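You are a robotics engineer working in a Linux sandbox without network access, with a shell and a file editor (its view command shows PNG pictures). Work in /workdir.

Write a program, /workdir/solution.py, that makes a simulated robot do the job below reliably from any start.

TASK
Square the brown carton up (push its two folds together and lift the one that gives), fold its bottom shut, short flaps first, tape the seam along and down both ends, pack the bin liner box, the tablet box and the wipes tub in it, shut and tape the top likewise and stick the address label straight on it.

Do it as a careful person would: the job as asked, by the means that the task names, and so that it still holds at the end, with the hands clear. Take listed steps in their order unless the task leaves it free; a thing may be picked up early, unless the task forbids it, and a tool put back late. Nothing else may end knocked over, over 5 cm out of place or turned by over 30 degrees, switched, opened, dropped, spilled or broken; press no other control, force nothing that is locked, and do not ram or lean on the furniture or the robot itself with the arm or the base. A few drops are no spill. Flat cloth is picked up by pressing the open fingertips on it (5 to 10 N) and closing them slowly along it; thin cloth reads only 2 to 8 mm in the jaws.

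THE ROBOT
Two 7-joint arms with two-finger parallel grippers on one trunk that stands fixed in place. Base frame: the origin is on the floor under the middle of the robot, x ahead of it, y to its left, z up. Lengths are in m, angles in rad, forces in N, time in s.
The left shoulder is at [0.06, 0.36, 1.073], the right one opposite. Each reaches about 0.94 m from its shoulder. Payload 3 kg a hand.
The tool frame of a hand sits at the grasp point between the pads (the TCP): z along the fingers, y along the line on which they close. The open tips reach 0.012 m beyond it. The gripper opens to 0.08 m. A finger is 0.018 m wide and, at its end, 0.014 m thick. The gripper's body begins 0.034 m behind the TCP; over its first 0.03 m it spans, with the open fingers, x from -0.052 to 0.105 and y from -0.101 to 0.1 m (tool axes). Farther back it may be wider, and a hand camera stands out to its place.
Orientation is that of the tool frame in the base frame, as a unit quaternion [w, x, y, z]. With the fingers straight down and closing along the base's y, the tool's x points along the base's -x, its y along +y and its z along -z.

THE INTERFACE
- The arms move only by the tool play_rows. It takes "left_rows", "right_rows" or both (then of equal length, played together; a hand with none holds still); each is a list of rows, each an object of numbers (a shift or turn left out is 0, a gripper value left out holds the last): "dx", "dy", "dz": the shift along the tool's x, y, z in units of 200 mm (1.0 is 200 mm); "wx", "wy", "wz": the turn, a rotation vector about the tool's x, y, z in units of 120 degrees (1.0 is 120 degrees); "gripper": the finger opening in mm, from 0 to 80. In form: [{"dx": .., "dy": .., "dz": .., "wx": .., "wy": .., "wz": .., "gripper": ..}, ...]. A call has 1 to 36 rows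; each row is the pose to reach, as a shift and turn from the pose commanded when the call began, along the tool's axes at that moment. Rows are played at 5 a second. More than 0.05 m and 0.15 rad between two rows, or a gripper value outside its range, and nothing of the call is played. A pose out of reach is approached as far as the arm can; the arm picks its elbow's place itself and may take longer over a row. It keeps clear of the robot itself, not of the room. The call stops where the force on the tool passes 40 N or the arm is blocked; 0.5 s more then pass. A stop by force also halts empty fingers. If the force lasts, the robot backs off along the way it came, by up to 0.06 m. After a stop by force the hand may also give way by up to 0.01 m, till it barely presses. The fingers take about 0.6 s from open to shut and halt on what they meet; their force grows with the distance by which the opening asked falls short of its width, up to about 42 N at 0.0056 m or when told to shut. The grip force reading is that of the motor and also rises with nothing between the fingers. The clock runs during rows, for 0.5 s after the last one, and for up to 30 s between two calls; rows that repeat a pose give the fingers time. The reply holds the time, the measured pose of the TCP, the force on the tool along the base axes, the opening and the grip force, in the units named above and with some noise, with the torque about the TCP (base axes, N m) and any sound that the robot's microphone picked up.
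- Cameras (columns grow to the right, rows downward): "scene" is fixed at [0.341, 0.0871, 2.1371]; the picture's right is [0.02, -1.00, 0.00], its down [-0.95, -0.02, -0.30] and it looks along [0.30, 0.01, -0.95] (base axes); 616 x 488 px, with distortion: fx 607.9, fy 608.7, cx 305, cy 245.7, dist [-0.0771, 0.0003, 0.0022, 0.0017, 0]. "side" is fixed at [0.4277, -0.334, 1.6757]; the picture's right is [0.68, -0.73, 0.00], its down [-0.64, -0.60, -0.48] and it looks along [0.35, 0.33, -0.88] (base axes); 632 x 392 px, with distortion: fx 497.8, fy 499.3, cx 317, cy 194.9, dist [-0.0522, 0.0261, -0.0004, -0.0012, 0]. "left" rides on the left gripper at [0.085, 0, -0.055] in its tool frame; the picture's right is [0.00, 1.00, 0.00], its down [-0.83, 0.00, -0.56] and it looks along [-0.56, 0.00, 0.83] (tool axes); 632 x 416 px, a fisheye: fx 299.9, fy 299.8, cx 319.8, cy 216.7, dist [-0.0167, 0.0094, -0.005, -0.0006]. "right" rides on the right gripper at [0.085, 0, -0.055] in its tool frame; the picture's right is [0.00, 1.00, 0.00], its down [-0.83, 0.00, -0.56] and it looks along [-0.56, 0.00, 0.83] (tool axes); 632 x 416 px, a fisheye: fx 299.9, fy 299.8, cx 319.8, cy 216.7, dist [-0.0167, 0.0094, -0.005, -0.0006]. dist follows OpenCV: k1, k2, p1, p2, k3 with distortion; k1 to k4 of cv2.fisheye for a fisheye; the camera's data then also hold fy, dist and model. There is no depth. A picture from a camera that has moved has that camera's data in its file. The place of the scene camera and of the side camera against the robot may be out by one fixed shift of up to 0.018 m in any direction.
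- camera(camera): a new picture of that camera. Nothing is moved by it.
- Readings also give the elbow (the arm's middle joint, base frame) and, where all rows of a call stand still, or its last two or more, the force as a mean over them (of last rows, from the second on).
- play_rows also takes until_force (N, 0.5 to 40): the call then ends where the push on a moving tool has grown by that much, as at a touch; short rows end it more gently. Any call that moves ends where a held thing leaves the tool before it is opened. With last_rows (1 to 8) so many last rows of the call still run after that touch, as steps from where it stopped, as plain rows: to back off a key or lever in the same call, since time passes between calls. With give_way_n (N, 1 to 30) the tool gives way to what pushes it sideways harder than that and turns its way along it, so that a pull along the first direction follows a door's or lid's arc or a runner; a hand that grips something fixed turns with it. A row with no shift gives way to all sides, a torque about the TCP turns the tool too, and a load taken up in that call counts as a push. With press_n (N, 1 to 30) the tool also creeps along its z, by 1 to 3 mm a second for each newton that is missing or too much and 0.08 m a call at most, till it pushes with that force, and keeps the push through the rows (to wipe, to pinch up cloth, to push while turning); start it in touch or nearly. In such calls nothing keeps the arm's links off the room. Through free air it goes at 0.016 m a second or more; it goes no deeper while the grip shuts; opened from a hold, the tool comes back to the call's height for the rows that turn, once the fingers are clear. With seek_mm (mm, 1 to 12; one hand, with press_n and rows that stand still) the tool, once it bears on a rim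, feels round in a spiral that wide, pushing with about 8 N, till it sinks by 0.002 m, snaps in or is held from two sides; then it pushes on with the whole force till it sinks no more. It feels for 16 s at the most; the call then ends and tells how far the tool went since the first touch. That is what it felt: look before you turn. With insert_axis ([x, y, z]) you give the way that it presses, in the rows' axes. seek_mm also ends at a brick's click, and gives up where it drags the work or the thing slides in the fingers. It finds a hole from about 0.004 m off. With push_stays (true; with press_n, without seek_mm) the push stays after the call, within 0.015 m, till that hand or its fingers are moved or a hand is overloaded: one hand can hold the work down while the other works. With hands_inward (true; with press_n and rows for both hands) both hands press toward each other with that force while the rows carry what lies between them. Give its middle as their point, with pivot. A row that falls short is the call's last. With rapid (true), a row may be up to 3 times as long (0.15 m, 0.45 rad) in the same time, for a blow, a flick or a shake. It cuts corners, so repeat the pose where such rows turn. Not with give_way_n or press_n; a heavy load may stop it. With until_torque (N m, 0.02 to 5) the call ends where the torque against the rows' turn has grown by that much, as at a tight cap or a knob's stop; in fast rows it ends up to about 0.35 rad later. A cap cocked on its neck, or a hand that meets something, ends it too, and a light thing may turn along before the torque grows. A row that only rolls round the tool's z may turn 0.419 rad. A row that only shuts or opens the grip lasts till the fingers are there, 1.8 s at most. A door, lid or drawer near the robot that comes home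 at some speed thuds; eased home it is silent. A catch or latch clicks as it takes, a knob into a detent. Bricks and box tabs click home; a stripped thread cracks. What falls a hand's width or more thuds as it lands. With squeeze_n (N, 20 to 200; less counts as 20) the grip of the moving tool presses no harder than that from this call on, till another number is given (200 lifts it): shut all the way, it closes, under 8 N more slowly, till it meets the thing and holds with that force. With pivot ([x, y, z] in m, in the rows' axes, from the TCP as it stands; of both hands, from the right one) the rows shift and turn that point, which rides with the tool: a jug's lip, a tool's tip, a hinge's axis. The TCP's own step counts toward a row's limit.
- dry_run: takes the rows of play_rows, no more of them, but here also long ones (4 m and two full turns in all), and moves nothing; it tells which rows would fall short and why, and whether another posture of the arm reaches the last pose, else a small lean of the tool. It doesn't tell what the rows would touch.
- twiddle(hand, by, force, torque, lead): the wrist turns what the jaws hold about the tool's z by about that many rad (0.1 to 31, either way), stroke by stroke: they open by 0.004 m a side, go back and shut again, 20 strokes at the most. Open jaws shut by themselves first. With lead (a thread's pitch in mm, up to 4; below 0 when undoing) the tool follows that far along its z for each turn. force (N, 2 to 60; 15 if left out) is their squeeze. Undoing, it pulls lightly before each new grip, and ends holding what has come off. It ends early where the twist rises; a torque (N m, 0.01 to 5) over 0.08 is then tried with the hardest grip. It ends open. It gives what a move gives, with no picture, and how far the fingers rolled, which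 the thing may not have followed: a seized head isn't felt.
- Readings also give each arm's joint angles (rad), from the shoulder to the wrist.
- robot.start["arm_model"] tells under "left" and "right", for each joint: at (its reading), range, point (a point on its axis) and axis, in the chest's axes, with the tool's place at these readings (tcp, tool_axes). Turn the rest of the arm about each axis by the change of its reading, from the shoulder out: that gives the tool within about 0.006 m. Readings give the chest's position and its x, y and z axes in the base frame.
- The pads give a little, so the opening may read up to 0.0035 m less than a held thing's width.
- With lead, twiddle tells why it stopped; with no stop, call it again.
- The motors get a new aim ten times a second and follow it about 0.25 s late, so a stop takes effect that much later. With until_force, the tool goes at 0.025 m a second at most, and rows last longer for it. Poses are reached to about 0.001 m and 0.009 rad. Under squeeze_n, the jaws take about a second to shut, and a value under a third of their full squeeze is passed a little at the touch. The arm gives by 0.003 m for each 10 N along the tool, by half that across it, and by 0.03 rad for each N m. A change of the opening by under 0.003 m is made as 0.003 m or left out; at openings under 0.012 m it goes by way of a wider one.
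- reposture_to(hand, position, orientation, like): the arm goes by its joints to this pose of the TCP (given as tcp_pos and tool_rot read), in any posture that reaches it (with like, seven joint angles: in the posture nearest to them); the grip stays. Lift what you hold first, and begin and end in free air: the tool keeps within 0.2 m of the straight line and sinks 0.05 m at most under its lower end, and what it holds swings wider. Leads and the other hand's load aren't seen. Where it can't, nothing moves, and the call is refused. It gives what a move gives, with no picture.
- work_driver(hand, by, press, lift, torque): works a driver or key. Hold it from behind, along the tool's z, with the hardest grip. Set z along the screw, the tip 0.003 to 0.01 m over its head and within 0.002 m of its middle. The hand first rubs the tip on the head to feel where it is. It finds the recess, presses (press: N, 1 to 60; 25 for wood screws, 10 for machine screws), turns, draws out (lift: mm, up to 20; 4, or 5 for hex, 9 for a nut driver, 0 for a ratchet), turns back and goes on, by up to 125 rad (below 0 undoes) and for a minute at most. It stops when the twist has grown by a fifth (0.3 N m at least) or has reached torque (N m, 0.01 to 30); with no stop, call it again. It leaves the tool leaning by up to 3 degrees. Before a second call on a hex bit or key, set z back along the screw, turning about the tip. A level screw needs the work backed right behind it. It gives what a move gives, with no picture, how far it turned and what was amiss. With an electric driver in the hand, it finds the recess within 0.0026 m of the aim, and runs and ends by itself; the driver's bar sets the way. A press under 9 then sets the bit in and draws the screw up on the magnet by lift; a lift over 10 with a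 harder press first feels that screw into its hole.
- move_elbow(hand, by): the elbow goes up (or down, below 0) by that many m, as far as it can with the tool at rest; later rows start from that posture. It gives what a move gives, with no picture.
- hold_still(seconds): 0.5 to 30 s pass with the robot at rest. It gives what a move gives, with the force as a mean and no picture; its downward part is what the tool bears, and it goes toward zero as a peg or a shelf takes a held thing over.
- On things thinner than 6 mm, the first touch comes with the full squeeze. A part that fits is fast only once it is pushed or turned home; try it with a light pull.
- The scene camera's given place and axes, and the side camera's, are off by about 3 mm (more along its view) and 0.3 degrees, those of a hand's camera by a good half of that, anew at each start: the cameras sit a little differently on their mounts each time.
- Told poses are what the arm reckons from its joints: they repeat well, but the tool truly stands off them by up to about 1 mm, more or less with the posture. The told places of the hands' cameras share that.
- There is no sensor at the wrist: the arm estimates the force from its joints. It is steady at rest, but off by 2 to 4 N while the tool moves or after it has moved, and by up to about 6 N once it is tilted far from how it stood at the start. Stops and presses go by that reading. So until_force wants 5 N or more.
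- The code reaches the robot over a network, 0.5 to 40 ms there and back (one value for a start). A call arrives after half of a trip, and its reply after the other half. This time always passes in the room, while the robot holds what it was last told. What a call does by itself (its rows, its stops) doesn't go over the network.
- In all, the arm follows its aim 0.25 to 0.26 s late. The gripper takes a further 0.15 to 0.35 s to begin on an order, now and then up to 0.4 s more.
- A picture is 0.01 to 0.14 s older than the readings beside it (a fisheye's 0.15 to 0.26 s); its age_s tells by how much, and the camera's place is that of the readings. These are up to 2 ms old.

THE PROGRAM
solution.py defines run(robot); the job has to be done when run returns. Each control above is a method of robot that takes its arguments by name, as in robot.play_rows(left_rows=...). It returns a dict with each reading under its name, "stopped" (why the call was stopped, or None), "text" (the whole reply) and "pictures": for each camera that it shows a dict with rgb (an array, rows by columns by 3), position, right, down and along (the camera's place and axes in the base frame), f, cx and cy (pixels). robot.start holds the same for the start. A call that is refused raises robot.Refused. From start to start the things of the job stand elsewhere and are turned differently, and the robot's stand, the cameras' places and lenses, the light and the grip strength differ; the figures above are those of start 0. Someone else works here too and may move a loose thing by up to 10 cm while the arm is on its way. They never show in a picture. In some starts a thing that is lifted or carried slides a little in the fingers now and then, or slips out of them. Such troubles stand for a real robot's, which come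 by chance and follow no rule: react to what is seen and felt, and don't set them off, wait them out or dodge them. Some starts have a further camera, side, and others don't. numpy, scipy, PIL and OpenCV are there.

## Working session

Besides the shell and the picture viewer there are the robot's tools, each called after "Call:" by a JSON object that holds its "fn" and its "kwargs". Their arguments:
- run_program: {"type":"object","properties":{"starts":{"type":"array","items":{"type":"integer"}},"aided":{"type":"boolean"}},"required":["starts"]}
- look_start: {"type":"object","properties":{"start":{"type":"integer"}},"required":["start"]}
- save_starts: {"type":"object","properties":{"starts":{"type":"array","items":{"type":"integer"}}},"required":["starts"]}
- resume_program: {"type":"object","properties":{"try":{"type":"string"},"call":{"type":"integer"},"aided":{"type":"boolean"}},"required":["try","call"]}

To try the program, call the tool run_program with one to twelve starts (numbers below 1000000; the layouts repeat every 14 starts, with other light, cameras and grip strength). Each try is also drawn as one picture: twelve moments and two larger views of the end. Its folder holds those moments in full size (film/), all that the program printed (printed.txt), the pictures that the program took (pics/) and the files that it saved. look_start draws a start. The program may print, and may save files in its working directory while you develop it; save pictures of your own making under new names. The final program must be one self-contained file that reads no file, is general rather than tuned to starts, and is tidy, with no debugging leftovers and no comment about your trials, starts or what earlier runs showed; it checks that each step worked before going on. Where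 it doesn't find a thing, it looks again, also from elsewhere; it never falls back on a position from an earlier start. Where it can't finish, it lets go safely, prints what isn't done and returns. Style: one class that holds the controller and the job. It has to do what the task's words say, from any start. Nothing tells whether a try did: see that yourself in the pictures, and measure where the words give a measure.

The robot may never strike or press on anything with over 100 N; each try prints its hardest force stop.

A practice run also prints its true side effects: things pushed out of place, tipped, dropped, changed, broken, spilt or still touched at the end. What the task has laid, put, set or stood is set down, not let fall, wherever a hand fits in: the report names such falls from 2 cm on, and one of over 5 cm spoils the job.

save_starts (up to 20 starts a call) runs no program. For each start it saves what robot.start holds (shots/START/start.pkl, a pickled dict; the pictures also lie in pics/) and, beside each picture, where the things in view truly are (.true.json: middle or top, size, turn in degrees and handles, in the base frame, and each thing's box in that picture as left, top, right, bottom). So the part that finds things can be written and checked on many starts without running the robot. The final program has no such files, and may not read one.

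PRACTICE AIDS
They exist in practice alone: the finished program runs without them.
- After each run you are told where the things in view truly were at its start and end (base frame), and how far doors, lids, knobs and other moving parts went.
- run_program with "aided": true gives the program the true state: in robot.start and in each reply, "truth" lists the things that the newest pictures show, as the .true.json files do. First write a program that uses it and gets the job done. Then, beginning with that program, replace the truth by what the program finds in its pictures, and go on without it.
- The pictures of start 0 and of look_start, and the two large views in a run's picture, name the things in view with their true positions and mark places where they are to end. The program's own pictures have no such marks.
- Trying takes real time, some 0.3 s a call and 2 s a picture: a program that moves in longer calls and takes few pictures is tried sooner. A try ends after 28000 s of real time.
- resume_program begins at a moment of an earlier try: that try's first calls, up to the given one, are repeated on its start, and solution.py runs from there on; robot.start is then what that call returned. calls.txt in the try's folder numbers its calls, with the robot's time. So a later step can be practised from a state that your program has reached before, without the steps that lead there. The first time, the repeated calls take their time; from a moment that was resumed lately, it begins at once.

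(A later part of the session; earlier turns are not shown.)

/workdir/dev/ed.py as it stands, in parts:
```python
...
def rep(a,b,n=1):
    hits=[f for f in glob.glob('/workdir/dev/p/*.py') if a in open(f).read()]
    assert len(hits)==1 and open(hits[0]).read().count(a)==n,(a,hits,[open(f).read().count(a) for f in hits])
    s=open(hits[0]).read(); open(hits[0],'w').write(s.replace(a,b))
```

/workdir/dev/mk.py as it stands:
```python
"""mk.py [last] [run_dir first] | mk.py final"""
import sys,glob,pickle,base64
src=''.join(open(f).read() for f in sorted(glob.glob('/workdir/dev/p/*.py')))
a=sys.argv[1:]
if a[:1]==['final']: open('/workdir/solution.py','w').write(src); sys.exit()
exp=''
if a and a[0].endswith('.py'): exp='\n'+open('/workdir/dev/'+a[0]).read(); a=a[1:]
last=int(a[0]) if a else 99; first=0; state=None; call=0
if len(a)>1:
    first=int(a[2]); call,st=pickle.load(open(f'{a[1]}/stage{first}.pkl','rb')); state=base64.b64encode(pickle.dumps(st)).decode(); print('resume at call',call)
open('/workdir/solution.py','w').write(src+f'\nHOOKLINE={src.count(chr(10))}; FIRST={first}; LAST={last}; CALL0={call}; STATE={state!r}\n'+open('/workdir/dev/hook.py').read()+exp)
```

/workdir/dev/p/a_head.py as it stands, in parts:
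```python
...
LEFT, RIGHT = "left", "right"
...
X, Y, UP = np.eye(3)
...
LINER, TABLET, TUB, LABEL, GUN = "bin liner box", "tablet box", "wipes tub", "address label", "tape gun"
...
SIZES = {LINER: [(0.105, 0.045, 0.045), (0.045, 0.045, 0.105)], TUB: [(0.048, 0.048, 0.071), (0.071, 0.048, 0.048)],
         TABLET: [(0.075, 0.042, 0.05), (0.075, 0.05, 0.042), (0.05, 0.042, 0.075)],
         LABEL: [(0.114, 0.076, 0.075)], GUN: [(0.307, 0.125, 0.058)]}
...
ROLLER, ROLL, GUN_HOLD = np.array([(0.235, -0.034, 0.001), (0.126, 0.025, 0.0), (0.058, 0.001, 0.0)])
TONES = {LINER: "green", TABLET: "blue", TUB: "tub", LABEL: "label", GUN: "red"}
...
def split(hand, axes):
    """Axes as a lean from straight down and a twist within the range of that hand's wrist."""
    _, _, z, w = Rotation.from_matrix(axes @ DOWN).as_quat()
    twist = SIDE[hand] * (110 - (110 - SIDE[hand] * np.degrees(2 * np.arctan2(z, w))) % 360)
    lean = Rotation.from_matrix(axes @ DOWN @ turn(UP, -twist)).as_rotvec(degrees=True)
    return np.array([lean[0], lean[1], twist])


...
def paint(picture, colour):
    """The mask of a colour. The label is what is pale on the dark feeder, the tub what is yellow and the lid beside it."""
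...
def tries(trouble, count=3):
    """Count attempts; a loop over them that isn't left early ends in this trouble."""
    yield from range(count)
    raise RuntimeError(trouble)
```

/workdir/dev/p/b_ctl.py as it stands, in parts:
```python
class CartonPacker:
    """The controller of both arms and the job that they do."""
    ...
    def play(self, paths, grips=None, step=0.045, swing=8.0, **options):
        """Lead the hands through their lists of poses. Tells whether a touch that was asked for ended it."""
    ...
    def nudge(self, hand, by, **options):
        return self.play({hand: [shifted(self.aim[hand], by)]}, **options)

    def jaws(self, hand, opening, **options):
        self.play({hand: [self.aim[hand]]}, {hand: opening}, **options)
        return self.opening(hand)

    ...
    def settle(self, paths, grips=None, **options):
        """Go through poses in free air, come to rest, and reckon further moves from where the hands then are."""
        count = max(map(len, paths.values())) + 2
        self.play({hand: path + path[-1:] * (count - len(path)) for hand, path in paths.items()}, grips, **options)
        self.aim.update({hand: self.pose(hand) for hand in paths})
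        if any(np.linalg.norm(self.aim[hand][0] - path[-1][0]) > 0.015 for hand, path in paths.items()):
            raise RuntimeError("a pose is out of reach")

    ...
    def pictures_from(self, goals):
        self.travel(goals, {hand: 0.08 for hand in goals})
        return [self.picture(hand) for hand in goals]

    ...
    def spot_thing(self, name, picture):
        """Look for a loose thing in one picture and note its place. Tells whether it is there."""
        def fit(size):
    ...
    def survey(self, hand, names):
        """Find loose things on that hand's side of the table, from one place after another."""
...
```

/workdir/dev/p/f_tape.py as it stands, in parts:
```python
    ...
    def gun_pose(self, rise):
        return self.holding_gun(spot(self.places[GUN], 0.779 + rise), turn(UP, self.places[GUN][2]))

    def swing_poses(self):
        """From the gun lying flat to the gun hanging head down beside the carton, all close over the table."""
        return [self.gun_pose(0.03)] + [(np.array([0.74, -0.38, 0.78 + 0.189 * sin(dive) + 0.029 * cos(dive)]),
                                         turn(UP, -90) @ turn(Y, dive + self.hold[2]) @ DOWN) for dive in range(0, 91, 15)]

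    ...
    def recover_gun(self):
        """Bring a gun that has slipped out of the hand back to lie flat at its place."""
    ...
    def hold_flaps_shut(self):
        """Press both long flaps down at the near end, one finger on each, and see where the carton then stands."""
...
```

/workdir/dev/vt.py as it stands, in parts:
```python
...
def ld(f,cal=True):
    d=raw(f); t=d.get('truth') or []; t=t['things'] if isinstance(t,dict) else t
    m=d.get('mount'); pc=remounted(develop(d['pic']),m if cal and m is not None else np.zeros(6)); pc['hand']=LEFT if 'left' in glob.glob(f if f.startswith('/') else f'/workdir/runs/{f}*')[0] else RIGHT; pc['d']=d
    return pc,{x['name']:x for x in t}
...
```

```bash
cd /workdir/dev && grep -n "gun_home" p/*.py | cut -c1-120 && python3 - <<'E'
from ed import rep
rep("""        self.gun_home = None
        self.strip_whole""","""        self.gun_home = None
        self.gun_astray = False
        self.strip_whole""")
rep("""        self.survey(RIGHT, [GUN])
""" if False else """        self.survey(LEFT, [LINER, TABLET, TUB, LABEL])
        self.survey(RIGHT, [GUN])
""","""        self.survey(LEFT, [LINER, TABLET, TUB, LABEL])
        self.survey(RIGHT, [GUN])
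        self.gun_home = self.places[GUN]
""")
rep("""            if self.gun_home is None:
                return
""","""            if not self.gun_astray:
                return
""")
rep("""                self.places[GUN], self.gun_home = self.gun_home, None

    def take_gun(self):
        self.gun_home = self.places[GUN]
        for _ in tries("the tape gun can't be picked up", 4):
            place, self.hold = self.places[GUN], GUN_HOLD
            picture, = self.pictures_from({RIGHT: self.gun_pose(0.14)})
            if not self.spot_thing(GUN, picture):
                self.survey(RIGHT, [GUN])
            elif np.linalg.norm((self.places[GUN] - place)[:3] * (1, 1, 0.001)) < 0.02:
                self.settle({RIGHT: [self.gun_pose(0.06)]}, {RIGHT: 0.036}, step=0.03)
                blocked = self.play({RIGHT: [self.gun_pose(0)]}, step=0.01, until_force=9)
                if not blocked and abs(self.jaws(RIGHT, 0) - 0.022) < 0.003:
                    self.gun_home, self.put_down = self.places[GUN], self.put_gun_back
                    self.settle({RIGHT: [self.gun_pose(0.005), self.gun_pose(0.015), *self.swing_poses()]})
                    return
                self.jaws(RIGHT, 0.036)

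    def put_gun_back(self):
        position, axes = self.aim[RIGHT]
""","""                self.places[GUN] = self.gun_home
                self.gun_astray = self.gun_has_moved()

    def gun_has_moved(self):
        \"\"\"Look where the gun lies, and tell whether that isn't where it was thought to be.\"\"\"
        place, self.hold = self.places[GUN], GUN_HOLD
        if not self.spot_thing(GUN, *self.pictures_from({RIGHT: self.gun_pose(0.14)})):
            self.survey(RIGHT, [GUN])
        return np.linalg.norm((self.places[GUN] - place)[:3] * (1, 1, 0.001)) > 0.02

    def take_gun(self):
        self.gun_astray = True
        for _ in tries("the tape gun can't be picked up", 4):
            if self.gun_has_moved():
                self.gun_home = self.places[GUN]
                continue
            self.settle({RIGHT: [self.gun_pose(0.06)]}, {RIGHT: 0.036}, step=0.03)
            blocked = self.play({RIGHT: [self.gun_pose(0)]}, step=0.01, until_force=9)
            if not blocked and abs(self.jaws(RIGHT, 0) - 0.022) < 0.003:
                self.put_down = self.put_gun_back
                self.settle({RIGHT: [self.gun_pose(0.005), self.gun_pose(0.015), *self.swing_poses()]})
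                return
            self.jaws(RIGHT, 0.036)

    def put_gun_back(self):
        self.places[GUN] = self.gun_home
        position, axes = self.aim[RIGHT]
""")
rep("""        self.gun_home = None
        self.nudge(RIGHT, UP * 0.1)
""","""        self.gun_astray = self.gun_has_moved()
""")
rep("""SIZES = {LINER: [(0.105, 0.045, 0.045), (0.045, 0.045, 0.105)], TUB: [(0.048, 0.048, 0.071), (0.071, 0.048, 0.048)],
""","""SIZES = {LINER: [(0.105, 0.045, 0.045), (0.045, 0.045, 0.105)],
         TUB: [(0.048, 0.048, 0.071), (0.044, 0.044, 0.071), (0.061, 0.046, 0.046)],
""")
rep("""        def fit(size):
            if name == GUN:""","""        def fit(size):
            mask = paint(picture, "yellow" if size in SIZES[TUB][1:] else TONES[name])
            if name == GUN:""")
rep("""        mask, known = paint(picture, TONES[name]), self.places.get(name, np.r_[0.7, 0, 0, SIZES[name][0]])
""","""        known = self.places.get(name, np.r_[0.7, 0, 0, SIZES[name][0]])
""")
E
cat ed.py; cat > t_tub.py <<'E'
from vt import *
import re,types
class R: start={}
def job():
    j=CartonPacker.__new__(CartonPacker); j.places={}; j.lifted={TUB}; return j
n=0
for run in sys.argv[1:]:
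    L=open(f'../runs/{run}/log.txt').read().split('\n')
    for i,l in enumerate(L):
        if 'SPOT wipes' in l and n<int(__import__('os').environ.get('N',14)):
            k=max(x for x in range(i) if ' pic ' in L[x]); c=int(L[k].split()[0])
            pc,T=ld(f'{run}/c{c:03d}'); j=job(); r=j.spot_thing(TUB,pc); t=T.get('wipes tub'); n+=1
            print(run,c,r,j.places.get(TUB), t and (t['centre'],t['tilt']))
E
N=9 python3 t_tub.py 073_start51; python3 t_tub.py 073_start48 073_start50 073_start53 073_start55
```

```text
p/b_ctl.py:16:        self.gun_home = None
p/f_tape.py:79:            if self.gun_home is None:
p/f_tape.py:83:            grips = [((origin + axes @ grip[0], axes @ grip[1]), *rest) for grip, *rest in gun_grips(self
p/f_tape.py:100:                self.places[GUN], self.gun_home = self.gun_home, None
p/f_tape.py:103:        self.gun_home = self.places[GUN]
p/f_tape.py:113:                    self.gun_home, self.put_down = self.places[GUN], self.put_gun_back
p/f_tape.py:125:        self.gun_home = None
import glob
def rep(a,b,n=1):
    hits=[f for f in glob.glob('/workdir/dev/p/*.py') if a in open(f).read()]
    assert len(hits)==1 and open(hits[0]).read().count(a)==n,(a,hits,[open(f).read().count(a) for f in hits])
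    s=open(hits[0]).read(); open(hits[0],'w').write(s.replace(a,b))
073_start51 11 True [0.5855 0.1731 0.     0.048  0.048  0.071 ] ([0.586, 0.172, 0.785], 0)
073_start51 15 True [0.5847 0.1731 0.     0.048  0.048  0.071 ] ([0.586, 0.172, 0.785], 0)
073_start51 28 True [  0.589    0.3261 -79.3058   0.061    0.046    0.046 ] ([0.588, 0.328, 0.774], 89)
073_start51 30 True [  0.59     0.3201 -78.2558   0.061    0.046    0.046 ] ([0.588, 0.328, 0.774], 89)
073_start51 32 True [  0.589    0.3215 -78.5848   0.061    0.046    0.046 ] ([0.588, 0.328, 0.774], 89)
073_start51 34 False None ([0.588, 0.328, 0.774], 89)
073_start51 36 True [  0.589    0.3249 -81.76     0.061    0.046    0.046 ] ([0.588, 0.328, 0.774], 89)
073_start51 38 True [  0.588    0.3254 -78.154    0.061    0.046    0.046 ] ([0.588, 0.328, 0.774], 89)
073_start51 40 True [  0.5895   0.3207 -79.2887   0.061    0.046    0.046 ] ([0.588, 0.328, 0.774], 89)
073_start48 11 True [0.5896 0.2676 0.     0.048  0.048  0.071 ] ([0.591, 0.268, 0.785], 0)
073_start48 240 True [0.5875 0.2671 0.     0.048  0.048  0.071 ] ([0.591, 0.268, 0.785], 0)
073_start50 11 True [0.616  0.2542 0.     0.048  0.048  0.071 ] ([0.618, 0.255, 0.785], 0)
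073_start50 15 True [0.614  0.2539 0.     0.048  0.048  0.071 ] ([0.618, 0.255, 0.785], 0)
073_start50 241 True [0.8117 0.4217 0.     0.048  0.048  0.071 ] ([0.813, 0.425, 0.785], 0)
073_start53 11 True [0.5906 0.1987 0.     0.048  0.048  0.071 ] ([0.592, 0.198, 0.785], 0)
073_start53 231 True [0.5901 0.1977 0.     0.048  0.048  0.071 ] ([0.592, 0.198, 0.785], 0)
073_start55 11 True [0.6525 0.3015 0.     0.048  0.048  0.071 ] ([0.654, 0.302, 0.785], 0)
073_start55 248 True [0.6522 0.3017 0.     0.048  0.048  0.071 ] ([0.654, 0.302, 0.785], 0)
073_start55 268 True [0.6909 0.2065 0.     0.048  0.048  0.071 ] ([0.692, 0.208, 0.785], 0)
073_start55 270 True [0.6893 0.2072 0.     0.048  0.048  0.071 ] ([0.692, 0.208, 0.785], 0)
```

```bash
cd /workdir/dev && python3 - <<'E'
from ed import rep
rep("""        self.hold_flaps_shut()
        self.take_gun()""","""        self.recover_gun()
        self.hold_flaps_shut()
        self.take_gun()""")
E
python3 mk.py
```

```text
(no output)
```

Call:
{"fn": "run_program", "kwargs": {"starts": [51,56,57,58,59,60,61,62], "aided": true}}

```text
start 51: the program ran to its end; ended at 965 s after 403 calls; force stops 0; side effects: none; picture: runs/074_start51/film.png
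truly, at the start (base frame, m): brown carton middle [0.732, -0.021, 0.752], turned -92.0 degrees; bin liner box middle [0.76, 0.286, 0.772], turned -50.0 degrees; brown carton inside top [0.688, -0.019, 0.828], turned -92.0 degrees; tablet box middle [0.76, 0.159, 0.775], turned 72.0 degrees; wipes tub middle [0.586, 0.172, 0.785], turned -101.0 degrees; address label middle [0.935, 0.221, 0.825], turned -111.0 degrees; brown carton back bottom flap middle [0.637, -0.167, 0.761], turned to 0.0 degrees (shut 90.0, open 0.0); brown carton right bottom flap middle [0.64, -0.202, 0.754], turned to -0.0 degrees (shut 90.0, open 0.0); brown carton back wall middle [0.726, -0.171, 0.761], turned to 178.0 degrees (shut 90.0, open 0.0); brown carton right wall middle [0.725, -0.206, 0.754], turned to 2.0 degrees (shut 90.0, open 0.0); brown carton right top flap middle [0.809, -0.21, 0.754], turned to -0.0 degrees (shut 90.0, open 0.0); brown carton back top flap middle [0.815, -0.175, 0.761], turned to 0.0 degrees (shut 90.0, open 0.0); brown carton front bottom flap middle [0.644, -0.017, 0.752], turned to 0.0 degrees (shut 90.0, open 0.0); brown carton left bottom flap middle [0.649, 0.017, 0.758], turned to 0.0 degrees (shut 90.0, open 0.0); brown carton left wall middle [0.734, 0.014, 0.758], turned to 2.0 degrees (shut 90.0, open 0.0); brown carton front top flap middle [0.821, -0.025, 0.752], turned to 0.0 degrees (shut 90.0, open 0.0)
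truly, at the end (base frame, m): brown carton middle [0.663, -0.135, 0.802], turned -179.0 degrees; bin liner box middle [0.596, -0.069, 0.78], turned 91.0 degrees; brown carton inside top [0.661, -0.058, 0.758], turned -179.0 degrees; tablet box middle [0.671, -0.085, 0.778], turned 91.0 degrees; wipes tub middle [0.654, -0.017, 0.789], turned -7.0 degrees; address label middle [0.654, -0.022, 0.855], turned -88.0 degrees; brown carton front top flap middle [0.662, -0.097, 0.853], turned to 90.2 degrees (shut 90.0, open 0.0); brown carton back top flap middle [0.657, -0.019, 0.853], turned to 90.2 degrees (shut 90.0, open 0.0); brown carton back wall middle [0.656, 0.019, 0.802], turned to 91.1 degrees (shut 90.0, open 0.0); brown carton right top flap middle [0.586, -0.059, 0.849], turned to 89.9 degrees (shut 90.0, open 0.0); brown carton left top flap middle [0.733, -0.057, 0.849], turned to 89.9 degrees (shut 90.0, open 0.0); brown carton right wall middle [0.548, -0.06, 0.802], turned to 88.9 degrees (shut 90.0, open 0.0); brown carton left wall middle [0.771, -0.055, 0.802], turned to 88.9 degrees (shut 90.0, open 0.0); brown carton back bottom flap middle [0.657, -0.019, 0.752], turned to 90.0 degrees (shut 90.0, open 0.0); brown carton front bottom flap middle [0.662, -0.097, 0.752], turned to 90.0 degrees (shut 90.0, open 0.0); brown carton right bottom flap middle [0.586, -0.059, 0.755], turned to 89.7 degrees (shut 90.0, open 0.0)
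truly, parts that move: brown carton back bottom flap turns from 90 (shut) to 0 (open) degrees: 0 at the start, -75.4 to 90.3 on the way, 90 at the end; brown carton right bottom flap turns from 90 (shut) to 0 (open) degrees: -0 at the start, -0 to 107.4 on the way, 89.7 at the end; brown carton back wall turns from 90 (shut) to 0 (open) degrees: 178 at the start, 45.3 to 178 on the way, 91.1 at the end; brown carton right wall turns from 90 (shut) to 0 (open) degrees: 2 at the start, 2 to 134.7 on the way, 88.9 at the end; brown carton right top flap turns from 90 (shut) to 0 (open) degrees: -0 at the start, -0 to 107.7 on the way, 89.9 at the end; brown carton back top flap turns from 90 (shut) to 0 (open) degrees: 0 at the start, -74.7 to 90.3 on the way, 90.2 at the end; brown carton front bottom flap turns from 90 (shut) to 0 (open) degrees: 0 at the start, -74.3 to 90.3 on the way, 90 at the end; brown carton left bottom flap turns from 90 (shut) to 0 (open) degrees: 0 at the start, 0 to 107.2 on the way, 89.7 at the end
trouble in taping the bottom : the arm was stopped: stopped in row 26 (right hand): the held thing left the tool; the commanded pose is now t
The carton is packed, taped and labelled.

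start 56: the program ran to its end; ended at 1038 s after 434 calls; force stops 0; side effects: none; picture: runs/074_start56/film.png
truly, at the start (base frame, m): brown carton middle [0.74, 0.025, 0.752], turned -90.0 degrees; bin liner box middle [0.708, 0.396, 0.772], turned 97.0 degrees; brown carton inside top [0.695, 0.025, 0.828], turned -90.0 degrees; tablet box middle [0.768, 0.261, 0.775], turned -127.0 degrees; wipes tub middle [0.607, 0.333, 0.785], turned 42.0 degrees; address label middle [0.875, 0.31, 0.825], turned -90.0 degrees; brown carton back bottom flap middle [0.651, -0.125, 0.761], turned to 0.0 degrees (shut 90.0, open 0.0); brown carton front bottom flap middle [0.651, 0.025, 0.752], turned to 0.0 degrees (shut 90.0, open 0.0); brown carton left bottom flap middle [0.655, 0.06, 0.758], turned to 0.0 degrees (shut 90.0, open 0.0); brown carton back wall middle [0.74, -0.125, 0.761], turned to 178.0 degrees (shut 90.0, open 0.0); brown carton left wall middle [0.74, 0.06, 0.758], turned to 2.0 degrees (shut 90.0, open 0.0)
truly, at the end (base frame, m): brown carton middle [0.668, -0.127, 0.802], turned -178.0 degrees; bin liner box middle [0.602, -0.066, 0.78], turned 92.0 degrees; brown carton inside top [0.665, -0.05, 0.758], turned -178.0 degrees; tablet box middle [0.677, -0.078, 0.778], turned 93.0 degrees; wipes tub middle [0.662, -0.011, 0.789], turned 135.0 degrees; address label middle [0.654, -0.015, 0.855], turned -88.0 degrees; brown carton front top flap middle [0.666, -0.089, 0.853], turned to 90.2 degrees (shut 90.0, open 0.0); brown carton back top flap middle [0.661, -0.011, 0.853], turned to 90.2 degrees (shut 90.0, open 0.0); brown carton back wall middle [0.659, 0.027, 0.802], turned to 91.1 degrees (shut 90.0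, open 0.0); brown carton right top flap middle [0.59, -0.052, 0.849], turned to 89.9 degrees (shut 90.0, open 0.0); brown carton left top flap middle [0.737, -0.048, 0.849], turned to 89.9 degrees (shut 90.0, open 0.0); brown carton right wall middle [0.552, -0.054, 0.802], turned to 88.9 degrees (shut 90.0, open 0.0); brown carton left wall middle [0.775, -0.046, 0.802], turned to 88.9 degrees (shut 90.0, open 0.0); brown carton front bottom flap middle [0.666, -0.089, 0.752], turned to 90.0 degrees (shut 90.0, open 0.0); brown carton back bottom flap middle [0.661, -0.011, 0.752], turned to 90.0 degrees (shut 90.0, open 0.0); red tape gun middle [0.753, -0.383, 0.779], turned 12.0 degrees
truly, parts that move: brown carton back bottom flap turns from 90 (shut) to 0 (open) degrees: 0 at the start, -74.2 to 90.3 on the way, 90 at the end; brown carton front bottom flap turns from 90 (shut) to 0 (open) degrees: 0 at the start, -73.2 to 90.3 on the way, 90 at the end; brown carton left bottom flap turns from 90 (shut) to 0 (open) degrees: 0 at the start, 0 to 106.4 on the way, 89.7 at the end; brown carton back wall turns from 90 (shut) to 0 (open) degrees: 178 at the start, 45.8 to 178 on the way, 91.1 at the end; brown carton left wall turns from 90 (shut) to 0 (open) degrees: 2 at the start, 2 to 134.2 on the way, 88.9 at the end; brown carton left top flap turns from 90 (shut) to 0 (open) degrees: 0 at the start, 0 to 107.1 on the way, 89.9 at the end; brown carton back top flap turns from 90 (shut) to 0 (open) degrees: 0 at the start, -73.9 to 90.3 on the way, 90.2 at the end; brown carton front top flap turns from 90 (shut) to 0 (open) degrees: 0 at the start, -73.2 to 90.3 on the way, 90.2 at the end
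trouble in taping the bottom : the arm was stopped: stopped in row 17 (right hand): the held thing left the tool; the commanded pose is now t
The carton is packed, taped and labelled.

start 57: the program ran to its end; ended at 893 s after 367 calls; force stops 0; side effects: none; picture: runs/074_start57/film.png
truly, at the start (base frame, m): brown carton middle [0.74, 0.025, 0.752], turned -90.0 degrees; bin liner box middle [0.655, 0.329, 0.772], turned 119.0 degrees; brown carton inside top [0.695, 0.025, 0.828], turned -90.0 degrees; tablet box middle [0.798, 0.194, 0.775], turned -126.0 degrees; wipes tub middle [0.719, 0.227, 0.785], turned 177.0 degrees; address label middle [0.875, 0.31, 0.825], turned -90.0 degrees; brown carton back bottom flap middle [0.651, -0.125, 0.761], turned to 0.0 degrees (shut 90.0, open 0.0); brown carton right bottom flap middle [0.655, -0.16, 0.754], turned to -0.0 degrees (shut 90.0, open 0.0); brown carton back wall middle [0.74, -0.125, 0.761], turned to 178.0 degrees (shut 90.0, open 0.0); brown carton front bottom flap middle [0.651, 0.025, 0.752], turned to 0.0 degrees (shut 90.0, open 0.0); brown carton right wall middle [0.74, -0.161, 0.754], turned to 2.0 degrees (shut 90.0, open 0.0); brown carton left bottom flap middle [0.655, 0.06, 0.758], turned to 0.0 degrees (shut 90.0, open 0.0); brown carton left wall middle [0.74, 0.06, 0.758], turned to 2.0 degrees (shut 90.0, open 0.0); brown carton back top flap middle [0.829, -0.125, 0.761], turned to 0.0 degrees (shut 90.0, open 0.0); label feeder middle [0.901, 0.31, 0.787], turned -90.0 degrees; brown carton right top flap middle [0.825, -0.16, 0.754], turned to -0.0 degrees (shut 90.0, open 0.0)
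truly, at the end (base frame, m): brown carton middle [0.671, -0.174, 0.802], turned -178.0 degrees; bin liner box middle [0.604, -0.112, 0.78], turned -88.0 degrees; brown carton inside top [0.668, -0.097, 0.758], turned -178.0 degrees; tablet box middle [0.678, -0.125, 0.778], turned 92.0 degrees; wipes tub middle [0.665, -0.055, 0.789], turned -91.0 degrees; address label middle [0.656, -0.063, 0.855], turned -88.0 degrees; brown carton front top flap middle [0.67, -0.136, 0.853], turned to 90.2 degrees (shut 90.0, open 0.0); brown carton back top flap middle [0.663, -0.059, 0.853], turned to 90.2 degrees (shut 90.0, open 0.0); brown carton back wall middle [0.662, -0.021, 0.802], turned to 91.6 degrees (shut 90.0, open 0.0); brown carton right top flap middle [0.593, -0.099, 0.849], turned to 89.9 degrees (shut 90.0, open 0.0); brown carton left top flap middle [0.74, -0.096, 0.849], turned to 89.9 degrees (shut 90.0, open 0.0); red tape gun middle [0.75, -0.381, 0.779], turned 11.0 degrees; brown carton right wall middle [0.555, -0.101, 0.802], turned to 88.4 degrees (shut 90.0, open 0.0); brown carton left wall middle [0.778, -0.094, 0.802], turned to 88.4 degrees (shut 90.0, open 0.0); brown carton front bottom flap middle [0.67, -0.136, 0.752], turned to 90.0 degrees (shut 90.0, open 0.0); brown carton back bottom flap middle [0.663, -0.059, 0.752], turned to 90.0 degrees (shut 90.0, open 0.0)
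truly, parts that move: brown carton back bottom flap turns from 90 (shut) to 0 (open) degrees: 0 at the start, -75.1 to 90.3 on the way, 90 at the end; brown carton right bottom flap turns from 90 (shut) to 0 (open) degrees: -0 at the start, -0 to 107.9 on the way, 89.7 at the end; brown carton back wall turns from 90 (shut) to 0 (open) degrees: 178 at the start, 45.3 to 178 on the way, 91.6 at the end; brown carton front bottom flap turns from 90 (shut) to 0 (open) degrees: 0 at the start, -74.6 to 90.3 on the way, 90 at the end; brown carton right wall turns from 90 (shut) to 0 (open) degrees: 2 at the start, 2 to 134.7 on the way, 88.4 at the end; brown carton left bottom flap turns from 90 (shut) to 0 (open) degrees: 0 at the start, -1 to 108 on the way, 89.7 at the end; brown carton left wall turns from 90 (shut) to 0 (open) degrees: 2 at the start, 2 to 134.7 on the way, 88.4 at the end; brown carton back top flap turns from 90 (shut) to 0 (open) degrees: 0 at the start, -74.7 to 90.3 on the way, 90.2 at the end
The carton is packed, taped and labelled.

start 58: the program ran to its end; ended at 940 s after 383 calls; force stops 0; side effects: none; picture: runs/074_start58/film.png
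truly, at the start (base frame, m): brown carton middle [0.668, -0.035, 0.752], turned -60.0 degrees; bin liner box middle [0.729, 0.339, 0.772], turned 157.0 degrees; brown carton inside top [0.629, -0.057, 0.828], turned -60.0 degrees; tablet box middle [0.764, 0.22, 0.775], turned -75.0 degrees; wipes tub middle [0.843, 0.211, 0.785], turned 99.0 degrees; address label middle [0.853, 0.32, 0.825], turned -87.0 degrees; brown carton back bottom flap middle [0.665, -0.209, 0.761], turned to 0.0 degrees (shut 90.0, open 0.0); brown carton back wall middle [0.742, -0.165, 0.761], turned to 178.0 degrees (shut 90.0, open 0.0); brown carton front bottom flap middle [0.591, -0.079, 0.752], turned to 0.0 degrees (shut 90.0, open 0.0); brown carton left bottom flap middle [0.577, -0.047, 0.758], turned to 0.0 degrees (shut 90.0, open 0.0); brown carton left wall middle [0.65, -0.004, 0.758], turned to 2.0 degrees (shut 90.0, open 0.0); brown carton back top flap middle [0.82, -0.121, 0.761], turned to 0.0 degrees (shut 90.0, open 0.0); brown carton front top flap middle [0.745, 0.009, 0.752], turned to 0.0 degrees (shut 90.0, open 0.0); brown carton left top flap middle [0.724, 0.038, 0.758], turned to 0.0 degrees (shut 90.0, open 0.0)
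truly, at the end (base frame, m): brown carton middle [0.666, -0.152, 0.802], turned -178.0 degrees; bin liner box middle [0.6, -0.089, 0.78], turned 92.0 degrees; brown carton inside top [0.663, -0.075, 0.758], turned -178.0 degrees; tablet box middle [0.675, -0.103, 0.778], turned 92.0 degrees; wipes tub middle [0.661, -0.036, 0.789], turned -169.0 degrees; address label middle [0.653, -0.038, 0.855], turned -87.0 degrees; brown carton back top flap middle [0.661, -0.036, 0.853], turned to 90.2 degrees (shut 90.0, open 0.0); brown carton front top flap middle [0.665, -0.114, 0.853], turned to 90.2 degrees (shut 90.0, open 0.0); brown carton back wall middle [0.659, 0.002, 0.802], turned to 90.5 degrees (shut 90.0, open 0.0); brown carton left top flap middle [0.736, -0.072, 0.849], turned to 89.9 degrees (shut 90.0, open 0.0); brown carton right top flap middle [0.589, -0.078, 0.849], turned to 89.9 degrees (shut 90.0, open 0.0); brown carton left wall middle [0.775, -0.071, 0.802], turned to 89.5 degrees (shut 90.0, open 0.0); brown carton right wall middle [0.551, -0.079, 0.802], turned to 89.5 degrees (shut 90.0, open 0.0); brown carton back bottom flap middle [0.661, -0.036, 0.752], turned to 90.0 degrees (shut 90.0, open 0.0); brown carton front bottom flap middle [0.665, -0.114, 0.752], turned to 90.0 degrees (shut 90.0, open 0.0); brown carton left bottom flap middle [0.736, -0.072, 0.755], turned to 89.7 degrees (shut 90.0, open 0.0)
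truly, parts that move: brown carton back bottom flap turns from 90 (shut) to 0 (open) degrees: 0 at the start, -74.7 to 90.3 on the way, 90 at the end; brown carton back wall turns from 90 (shut) to 0 (open) degrees: 178 at the start, 45.2 to 178 on the way, 90.5 at the end; brown carton front bottom flap turns from 90 (shut) to 0 (open) degrees: 0 at the start, -75.2 to 90.3 on the way, 90 at the end; brown carton left bottom flap turns from 90 (shut) to 0 (open) degrees: 0 at the start, 0 to 107.7 on the way, 89.7 at the end; brown carton left wall turns from 90 (shut) to 0 (open) degrees: 2 at the start, 2 to 134.8 on the way, 89.5 at the end; brown carton back top flap turns from 90 (shut) to 0 (open) degrees: 0 at the start, -73.5 to 90.3 on the way, 90.2 at the end; brown carton front top flap turns from 90 (shut) to 0 (open) degrees: 0 at the start, -74.8 to 90.3 on the way, 90.2 at the end; brown carton left top flap turns from 90 (shut) to 0 (open) degrees: 0 at the start, 0 to 108.4 on the way, 89.9 at the end
The carton is packed, taped and labelled.

start 59: the program ran to its end; ended at 2664 s after 1189 calls; force stops 2, the hardest at 40 N; side effects: none; picture: runs/074_start59/film.png
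truly, at the start (base frame, m): bin liner box middle [0.676, 0.429, 0.772], turned -156.0 degrees; brown carton inside top [0.695, -0.014, 0.828], turned 74.0 degrees; tablet box middle [0.818, 0.35, 0.775], turned 46.0 degrees; wipes tub middle [0.628, 0.339, 0.785], turned -97.0 degrees; address label middle [0.928, 0.32, 0.825], turned -101.0 degrees; brown carton back top flap middle [0.608, 0.167, 0.761], turned to 0.0 degrees (shut 90.0, open 0.0); brown carton right wall middle [0.703, 0.176, 0.754], turned to 2.0 degrees (shut 90.0, open 0.0); brown carton back wall middle [0.693, 0.142, 0.761], turned to 178.0 degrees (shut 90.0, open 0.0); brown carton left top flap middle [0.561, -0.012, 0.758], turned to 0.0 degrees (shut 90.0, open 0.0); brown carton front top flap middle [0.567, 0.023, 0.752], turned to 0.0 degrees (shut 90.0, open 0.0); brown carton right bottom flap middle [0.785, 0.153, 0.754], turned to -0.0 degrees (shut 90.0, open 0.0); brown carton left wall middle [0.642, -0.036, 0.758], turned to 2.0 degrees (shut 90.0, open 0.0); brown carton back bottom flap middle [0.779, 0.118, 0.761], turned to 0.0 degrees (shut 90.0, open 0.0)
truly, at the end (base frame, m): brown carton middle [0.669, 0.014, 0.876], turned 179.0 degrees; bin liner box middle [0.676, 0.429, 0.772], turned -156.0 degrees; brown carton inside top [0.667, -0.063, 0.921], turned 179.0 degrees; tablet box middle [0.818, 0.35, 0.775], turned 46.0 degrees; wipes tub middle [0.628, 0.339, 0.785], turned -97.0 degrees; address label middle [0.928, 0.32, 0.825], turned -101.0 degrees; brown carton back bottom flap middle [0.664, -0.11, 0.95], turned to 52.4 degrees (shut 90.0, open 0.0); brown carton back wall middle [0.664, -0.14, 0.876], turned to 90.6 degrees (shut 90.0, open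 0.0); brown carton right bottom flap middle [0.593, -0.062, 0.925], turned to 87.6 degrees (shut 90.0, open 0.0); brown carton right wall middle [0.554, -0.061, 0.876], turned to 89.4 degrees (shut 90.0, open 0.0); brown carton left bottom flap middle [0.74, -0.064, 0.925], turned to 87.6 degrees (shut 90.0, open 0.0); brown carton front bottom flap middle [0.668, -0.017, 0.95], turned to 52.4 degrees (shut 90.0, open 0.0); red tape gun middle [0.755, -0.407, 0.779], turned -127.0 degrees; brown carton back top flap middle [0.664, -0.139, 0.788], turned to 1.0 degrees (shut 90.0, open 0.0); brown carton left wall middle [0.778, -0.066, 0.876], turned to 89.4 degrees (shut 90.0, open 0.0); brown carton right top flap middle [0.554, -0.061, 0.792], turned to 0.0 degrees (shut 90.0, open 0.0)
truly, parts that move: brown carton back top flap turns from 90 (shut) to 0 (open) degrees: 0 at the start, 0 to 4.8 on the way, 1 at the end; brown carton right wall turns from 90 (shut) to 0 (open) degrees: 2 at the start, 2 to 134.7 on the way, 89.4 at the end; brown carton back wall turns from 90 (shut) to 0 (open) degrees: 178 at the start, 45.3 to 178 on the way, 90.6 at the end; brown carton left top flap turns from 90 (shut) to 0 (open) degrees: 0 at the start, 0 to 0 on the way, 0 at the end; brown carton front top flap turns from 90 (shut) to 0 (open) degrees: 0 at the start, 0 to 6.6 on the way, 1.3 at the end; brown carton right bottom flap turns from 90 (shut) to 0 (open) degrees: -0 at the start, -0 to 107.6 on the way, 87.6 at the end; brown carton left wall turns from 90 (shut) to 0 (open) degrees: 2 at the start, 2 to 134.7 on the way, 89.4 at the end; brown carton back bottom flap turns from 90 (shut) to 0 (open) degrees: 0 at the start, -75.2 to 90.3 on the way, 52.4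 at the end
trouble in taping the bottom : the arm was stopped: stopped in row 6 (right hand): the held thing left the tool; the commanded pose is now th
trouble in taping the bottom : the arm was stopped: stopped in row 32 (right hand): the held thing left the tool; the commanded pose is now t
trouble in taping the bottom : the tape gun can't be put back
trouble in taping the bottom : the tape gun can't be put back
trouble in taping the bottom : the tape gun can't be put back
trouble in taping the bottom : the tape gun can't be put back
trouble in taping the bottom : the tape gun can't be put back
trouble in taping the bottom : the tape gun can't be put back
trouble in taping the bottom : the tape gun can't be put back
trouble in taping the bottom : the tape gun can't be put back
Given up because the tape gun can't be put back. Not done: taping the bottom; turning the carton upright; setting it straight again; opening the long top flaps; packing the goods; folding the short top flaps; folding the long top flaps; taping the top; sticking the label on; pressing the label down straight; putting the tape gun back

start 60: the program ran to its end; ended at 1088 s after 460 calls; force stops 0; side effects: none; picture: runs/074_start60/film.png
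truly, at the start (base frame, m): bin liner box middle [0.675, 0.335, 0.772], turned 75.0 degrees; brown carton inside top [0.697, 0.035, 0.828], turned -110.0 degrees; tablet box middle [0.761, 0.21, 0.775], turned -21.0 degrees; wipes tub middle [0.634, 0.221, 0.785], turned -86.0 degrees; address label middle [0.88, 0.338, 0.825], turned -78.0 degrees; brown carton back bottom flap middle [0.604, -0.091, 0.761], turned to 0.0 degrees (shut 90.0, open 0.0); brown carton right bottom flap middle [0.595, -0.125, 0.754], turned to -0.0 degrees (shut 90.0, open 0.0); brown carton back wall middle [0.687, -0.122, 0.761], turned to 178.0 degrees (shut 90.0, open 0.0); brown carton right wall middle [0.675, -0.155, 0.754], turned to 2.0 degrees (shut 90.0, open 0.0); brown carton front bottom flap middle [0.655, 0.05, 0.752], turned to 0.0 degrees (shut 90.0, open 0.0); brown carton left bottom flap middle [0.671, 0.081, 0.758], turned to 0.0 degrees (shut 90.0, open 0.0); brown carton back top flap middle [0.771, -0.152, 0.761], turned to 0.0 degrees (shut 90.0, open 0.0); brown carton right top flap middle [0.755, -0.184, 0.754], turned to -0.0 degrees (shut 90.0, open 0.0); brown carton left wall middle [0.751, 0.052, 0.758], turned to 2.0 degrees (shut 90.0, open 0.0); brown carton front top flap middle [0.822, -0.011, 0.752], turned to 0.0 degrees (shut 90.0, open 0.0); brown carton left top flap middle [0.83, 0.023, 0.758], turned to 0.0 degrees (shut 90.0, open 0.0)
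truly, at the end (base frame, m): brown carton middle [0.663, -0.123, 0.802], turned -178.0 degrees; bin liner box middle [0.601, -0.059, 0.78], turned 92.0 degrees; brown carton inside top [0.661, -0.046, 0.758], turned -178.0 degrees; tablet box middle [0.675, -0.075, 0.778], turned -88.0 degrees; wipes tub middle [0.659, -0.007, 0.789], turned 6.0 degrees; address label middle [0.654, -0.009, 0.855], turned -88.0 degrees; brown carton back top flap middle [0.66, -0.007, 0.853], turned to 90.2 degrees (shut 90.0, open 0.0); brown carton front top flap middle [0.662, -0.085, 0.853], turned to 90.2 degrees (shut 90.0, open 0.0); brown carton back wall middle [0.659, 0.031, 0.802], turned to 90.2 degrees (shut 90.0, open 0.0); brown carton left top flap middle [0.735, -0.044, 0.849], turned to 89.9 degrees (shut 90.0, open 0.0); brown carton right top flap middle [0.587, -0.048, 0.849], turned to 89.9 degrees (shut 90.0, open 0.0); brown carton left wall middle [0.773, -0.043, 0.802], turned to 89.8 degrees (shut 90.0, open 0.0); brown carton right wall middle [0.549, -0.049, 0.802], turned to 89.8 degrees (shut 90.0, open 0.0); red tape gun middle [0.754, -0.345, 0.779], turned -7.0 degrees; brown carton back bottom flap middle [0.66, -0.007, 0.752], turned to 90.0 degrees (shut 90.0, open 0.0); brown carton front bottom flap middle [0.662, -0.085, 0.752], turned to 90.0 degrees (shut 90.0, open 0.0)
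truly, parts that move: brown carton back bottom flap turns from 90 (shut) to 0 (open) degrees: 0 at the start, -74.8 to 90.3 on the way, 90 at the end; brown carton right bottom flap turns from 90 (shut) to 0 (open) degrees: -0 at the start, -0 to 108 on the way, 89.7 at the end; brown carton back wall turns from 90 (shut) to 0 (open) degrees: 178 at the start, 45 to 178 on the way, 90.2 at the end; brown carton right wall turns from 90 (shut) to 0 (open) degrees: 2 at the start, 2 to 135 on the way, 89.8 at the end; brown carton front bottom flap turns from 90 (shut) to 0 (open) degrees: 0 at the start, -74.6 to 90.3 on the way, 90 at the end; brown carton left bottom flap turns from 90 (shut) to 0 (open) degrees: 0 at the start, 0 to 107.7 on the way, 89.7 at the end; brown carton back top flap turns from 90 (shut) to 0 (open) degrees: 0 at the start, -74.7 to 90.3 on the way, 90.2 at the end; brown carton right top flap turns from 90 (shut) to 0 (open) degrees: -0 at the start, -0 to 107.8 on the way, 89.9 at the end
trouble in taping the bottom : the tape gun is caught at the far edge
trouble in taping the bottom : the arm was stopped: stopped in row 31 (right hand): the held thing left the tool; the commanded pose is now t
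The carton is packed, taped and labelled.

start 61: the program ran to its end; ended at 916 s after 379 calls; force stops 0; side effects: none; picture: runs/074_start61/film.png
truly, at the start (base frame, m): brown carton middle [0.705, 0.005, 0.752], turned -93.0 degrees; bin liner box middle [0.695, 0.293, 0.772], turned 153.0 degrees; brown carton inside top [0.661, 0.008, 0.828], turned -93.0 degrees; tablet box middle [0.928, 0.144, 0.775], turned 61.0 degrees; wipes tub middle [0.607, 0.204, 0.785], turned -92.0 degrees; address label middle [0.857, 0.331, 0.825], turned -60.0 degrees; brown carton back bottom flap middle [0.608, -0.14, 0.761], turned to 0.0 degrees (shut 90.0, open 0.0); brown carton right bottom flap middle [0.61, -0.175, 0.754], turned to -0.0 degrees (shut 90.0, open 0.0); brown carton back wall middle [0.697, -0.145, 0.761], turned to 178.0 degrees (shut 90.0, open 0.0); brown carton right wall middle [0.695, -0.18, 0.754], turned to 2.0 degrees (shut 90.0, open 0.0); brown carton front bottom flap middle [0.617, 0.01, 0.752], turned to 0.0 degrees (shut 90.0, open 0.0); brown carton back top flap middle [0.786, -0.15, 0.761], turned to 0.0 degrees (shut 90.0, open 0.0); brown carton left bottom flap middle [0.623, 0.045, 0.758], turned to 0.0 degrees (shut 90.0, open 0.0); brown carton right top flap middle [0.78, -0.184, 0.754], turned to -0.0 degrees (shut 90.0, open 0.0); brown carton left wall middle [0.707, 0.04, 0.758], turned to 2.0 degrees (shut 90.0, open 0.0); brown carton front top flap middle [0.794, 0.0, 0.752], turned to 0.0 degrees (shut 90.0, open 0.0)
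truly, at the end (base frame, m): brown carton middle [0.666, -0.13, 0.802], turned -178.0 degrees; bin liner box middle [0.6, -0.067, 0.78], turned 92.0 degrees; brown carton inside top [0.664, -0.053, 0.758], turned -178.0 degrees; tablet box middle [0.674, -0.081, 0.778], turned 92.0 degrees; wipes tub middle [0.661, -0.013, 0.789], turned -1.0 degrees; address label middle [0.654, -0.017, 0.855], turned -88.0 degrees; brown carton front top flap middle [0.665, -0.091, 0.853], turned to 90.2 degrees (shut 90.0, open 0.0); brown carton back top flap middle [0.659, -0.014, 0.853], turned to 90.2 degrees (shut 90.0, open 0.0); brown carton back wall middle [0.658, 0.024, 0.802], turned to 91.5 degrees (shut 90.0, open 0.0); brown carton right top flap middle [0.588, -0.054, 0.849], turned to 89.9 degrees (shut 90.0, open 0.0); brown carton left top flap middle [0.736, -0.052, 0.849], turned to 89.9 degrees (shut 90.0, open 0.0); brown carton right wall middle [0.55, -0.056, 0.802], turned to 88.5 degrees (shut 90.0, open 0.0); brown carton left wall middle [0.774, -0.049, 0.802], turned to 88.5 degrees (shut 90.0, open 0.0); brown carton front bottom flap middle [0.665, -0.091, 0.752], turned to 90.0 degrees (shut 90.0, open 0.0); brown carton back bottom flap middle [0.659, -0.014, 0.752], turned to 90.0 degrees (shut 90.0, open 0.0); brown carton right bottom flap middle [0.588, -0.054, 0.755], turned to 89.7 degrees (shut 90.0, open 0.0)
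truly, parts that move: brown carton back bottom flap turns from 90 (shut) to 0 (open) degrees: 0 at the start, -74.7 to 90.3 on the way, 90 at the end; brown carton right bottom flap turns from 90 (shut) to 0 (open) degrees: -0 at the start, -0 to 107.8 on the way, 89.7 at the end; brown carton back wall turns from 90 (shut) to 0 (open) degrees: 178 at the start, 45.7 to 178 on the way, 91.5 at the end; brown carton right wall turns from 90 (shut) to 0 (open) degrees: 2 at the start, 2 to 134.3 on the way, 88.5 at the end; brown carton front bottom flap turns from 90 (shut) to 0 (open) degrees: 0 at the start, -74.1 to 90.3 on the way, 90 at the end; brown carton back top flap turns from 90 (shut) to 0 (open) degrees: 0 at the start, -74.4 to 90.3 on the way, 90.2 at the end; brown carton left bottom flap turns from 90 (shut) to 0 (open) degrees: 0 at the start, 0 to 106.5 on the way, 89.7 at the end; brown carton right top flap turns from 90 (shut) to 0 (open) degrees: -0 at the start, -0 to 108.5 on the way, 89.9 at the end
The carton is packed, taped and labelled.

start 62: the program ran to its end; ended at 903 s after 365 calls; force stops 0; side effects: none; picture: runs/074_start62/film.png
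truly, at the start (base frame, m): brown carton middle [0.646, 0.101, 0.752], turned -79.0 degrees; bin liner box middle [0.702, 0.341, 0.772], turned 162.0 degrees; brown carton inside top [0.603, 0.092, 0.828], turned -79.0 degrees; tablet box middle [0.812, 0.156, 0.775], turned -143.0 degrees; wipes tub middle [0.591, 0.268, 0.785], turned -71.0 degrees; address label middle [0.831, 0.295, 0.825], turned -81.0 degrees; brown carton back bottom flap middle [0.587, -0.063, 0.761], turned to 0.0 degrees (shut 90.0, open 0.0); brown carton front bottom flap middle [0.559, 0.084, 0.752], turned to 0.0 degrees (shut 90.0, open 0.0); brown carton left bottom flap middle [0.556, 0.119, 0.758], turned to 0.0 degrees (shut 90.0, open 0.0); brown carton left wall middle [0.64, 0.135, 0.758], turned to 2.0 degrees (shut 90.0, open 0.0); brown carton back wall middle [0.674, -0.047, 0.761], turned to 178.0 degrees (shut 90.0, open 0.0); brown carton left top flap middle [0.723, 0.151, 0.758], turned to 0.0 degrees (shut 90.0, open 0.0); brown carton front top flap middle [0.734, 0.117, 0.752], turned to 0.0 degrees (shut 90.0, open 0.0)
truly, at the end (base frame, m): brown carton middle [0.662, -0.176, 0.802], turned -179.0 degrees; bin liner box middle [0.594, -0.11, 0.78], turned 91.0 degrees; brown carton inside top [0.66, -0.099, 0.758], turned -179.0 degrees; tablet box middle [0.671, -0.126, 0.778], turned 91.0 degrees; wipes tub middle [0.655, -0.056, 0.789], turned 21.0 degrees; address label middle [0.658, -0.063, 0.855], turned -88.0 degrees; brown carton back top flap middle [0.657, -0.06, 0.853], turned to 90.2 degrees (shut 90.0, open 0.0); brown carton front top flap middle [0.661, -0.138, 0.853], turned to 90.2 degrees (shut 90.0, open 0.0); brown carton back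 wall middle [0.657, -0.022, 0.802], turned to 91.0 degrees (shut 90.0, open 0.0); brown carton right top flap middle [0.586, -0.1, 0.849], turned to 89.9 degrees (shut 90.0, open 0.0); brown carton left top flap middle [0.733, -0.098, 0.849], turned to 89.9 degrees (shut 90.0, open 0.0); brown carton left wall middle [0.771, -0.097, 0.802], turned to 89.0 degrees (shut 90.0, open 0.0); brown carton back bottom flap middle [0.657, -0.06, 0.752], turned to 90.0 degrees (shut 90.0, open 0.0); brown carton right wall middle [0.547, -0.101, 0.802], turned to 89.0 degrees (shut 90.0, open 0.0); brown carton front bottom flap middle [0.661, -0.138, 0.752], turned to 90.0 degrees (shut 90.0, open 0.0); brown carton left bottom flap middle [0.733, -0.098, 0.755], turned to 89.7 degrees (shut 90.0, open 0.0)
truly, parts that move: brown carton back bottom flap turns from 90 (shut) to 0 (open) degrees: 0 at the start, -75.7 to 90.3 on the way, 90 at the end; brown carton front bottom flap turns from 90 (shut) to 0 (open) degrees: 0 at the start, -73.8 to 90.3 on the way, 90 at the end; brown carton left bottom flap turns from 90 (shut) to 0 (open) degrees: 0 at the start, 0 to 107.4 on the way, 89.7 at the end; brown carton left wall turns from 90 (shut) to 0 (open) degrees: 2 at the start, 2 to 134.6 on the way, 89 at the end; brown carton back wall turns from 90 (shut) to 0 (open) degrees: 178 at the start, 45.4 to 178 on the way, 91 at the end; brown carton left top flap turns from 90 (shut) to 0 (open) degrees: 0 at the start, 0 to 107.2 on the way, 89.9 at the end; brown carton front top flap turns from 90 (shut) to 0 (open) degrees: 0 at the start, -73.8 to 90.3 on the way, 90.2 at the end; brown carton back top flap turns from 90 (shut) to 0 (open) degrees: 0 at the start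, -74.5 to 90.3 on the way, 90.2 at the end
The carton is packed, taped and labelled.
```

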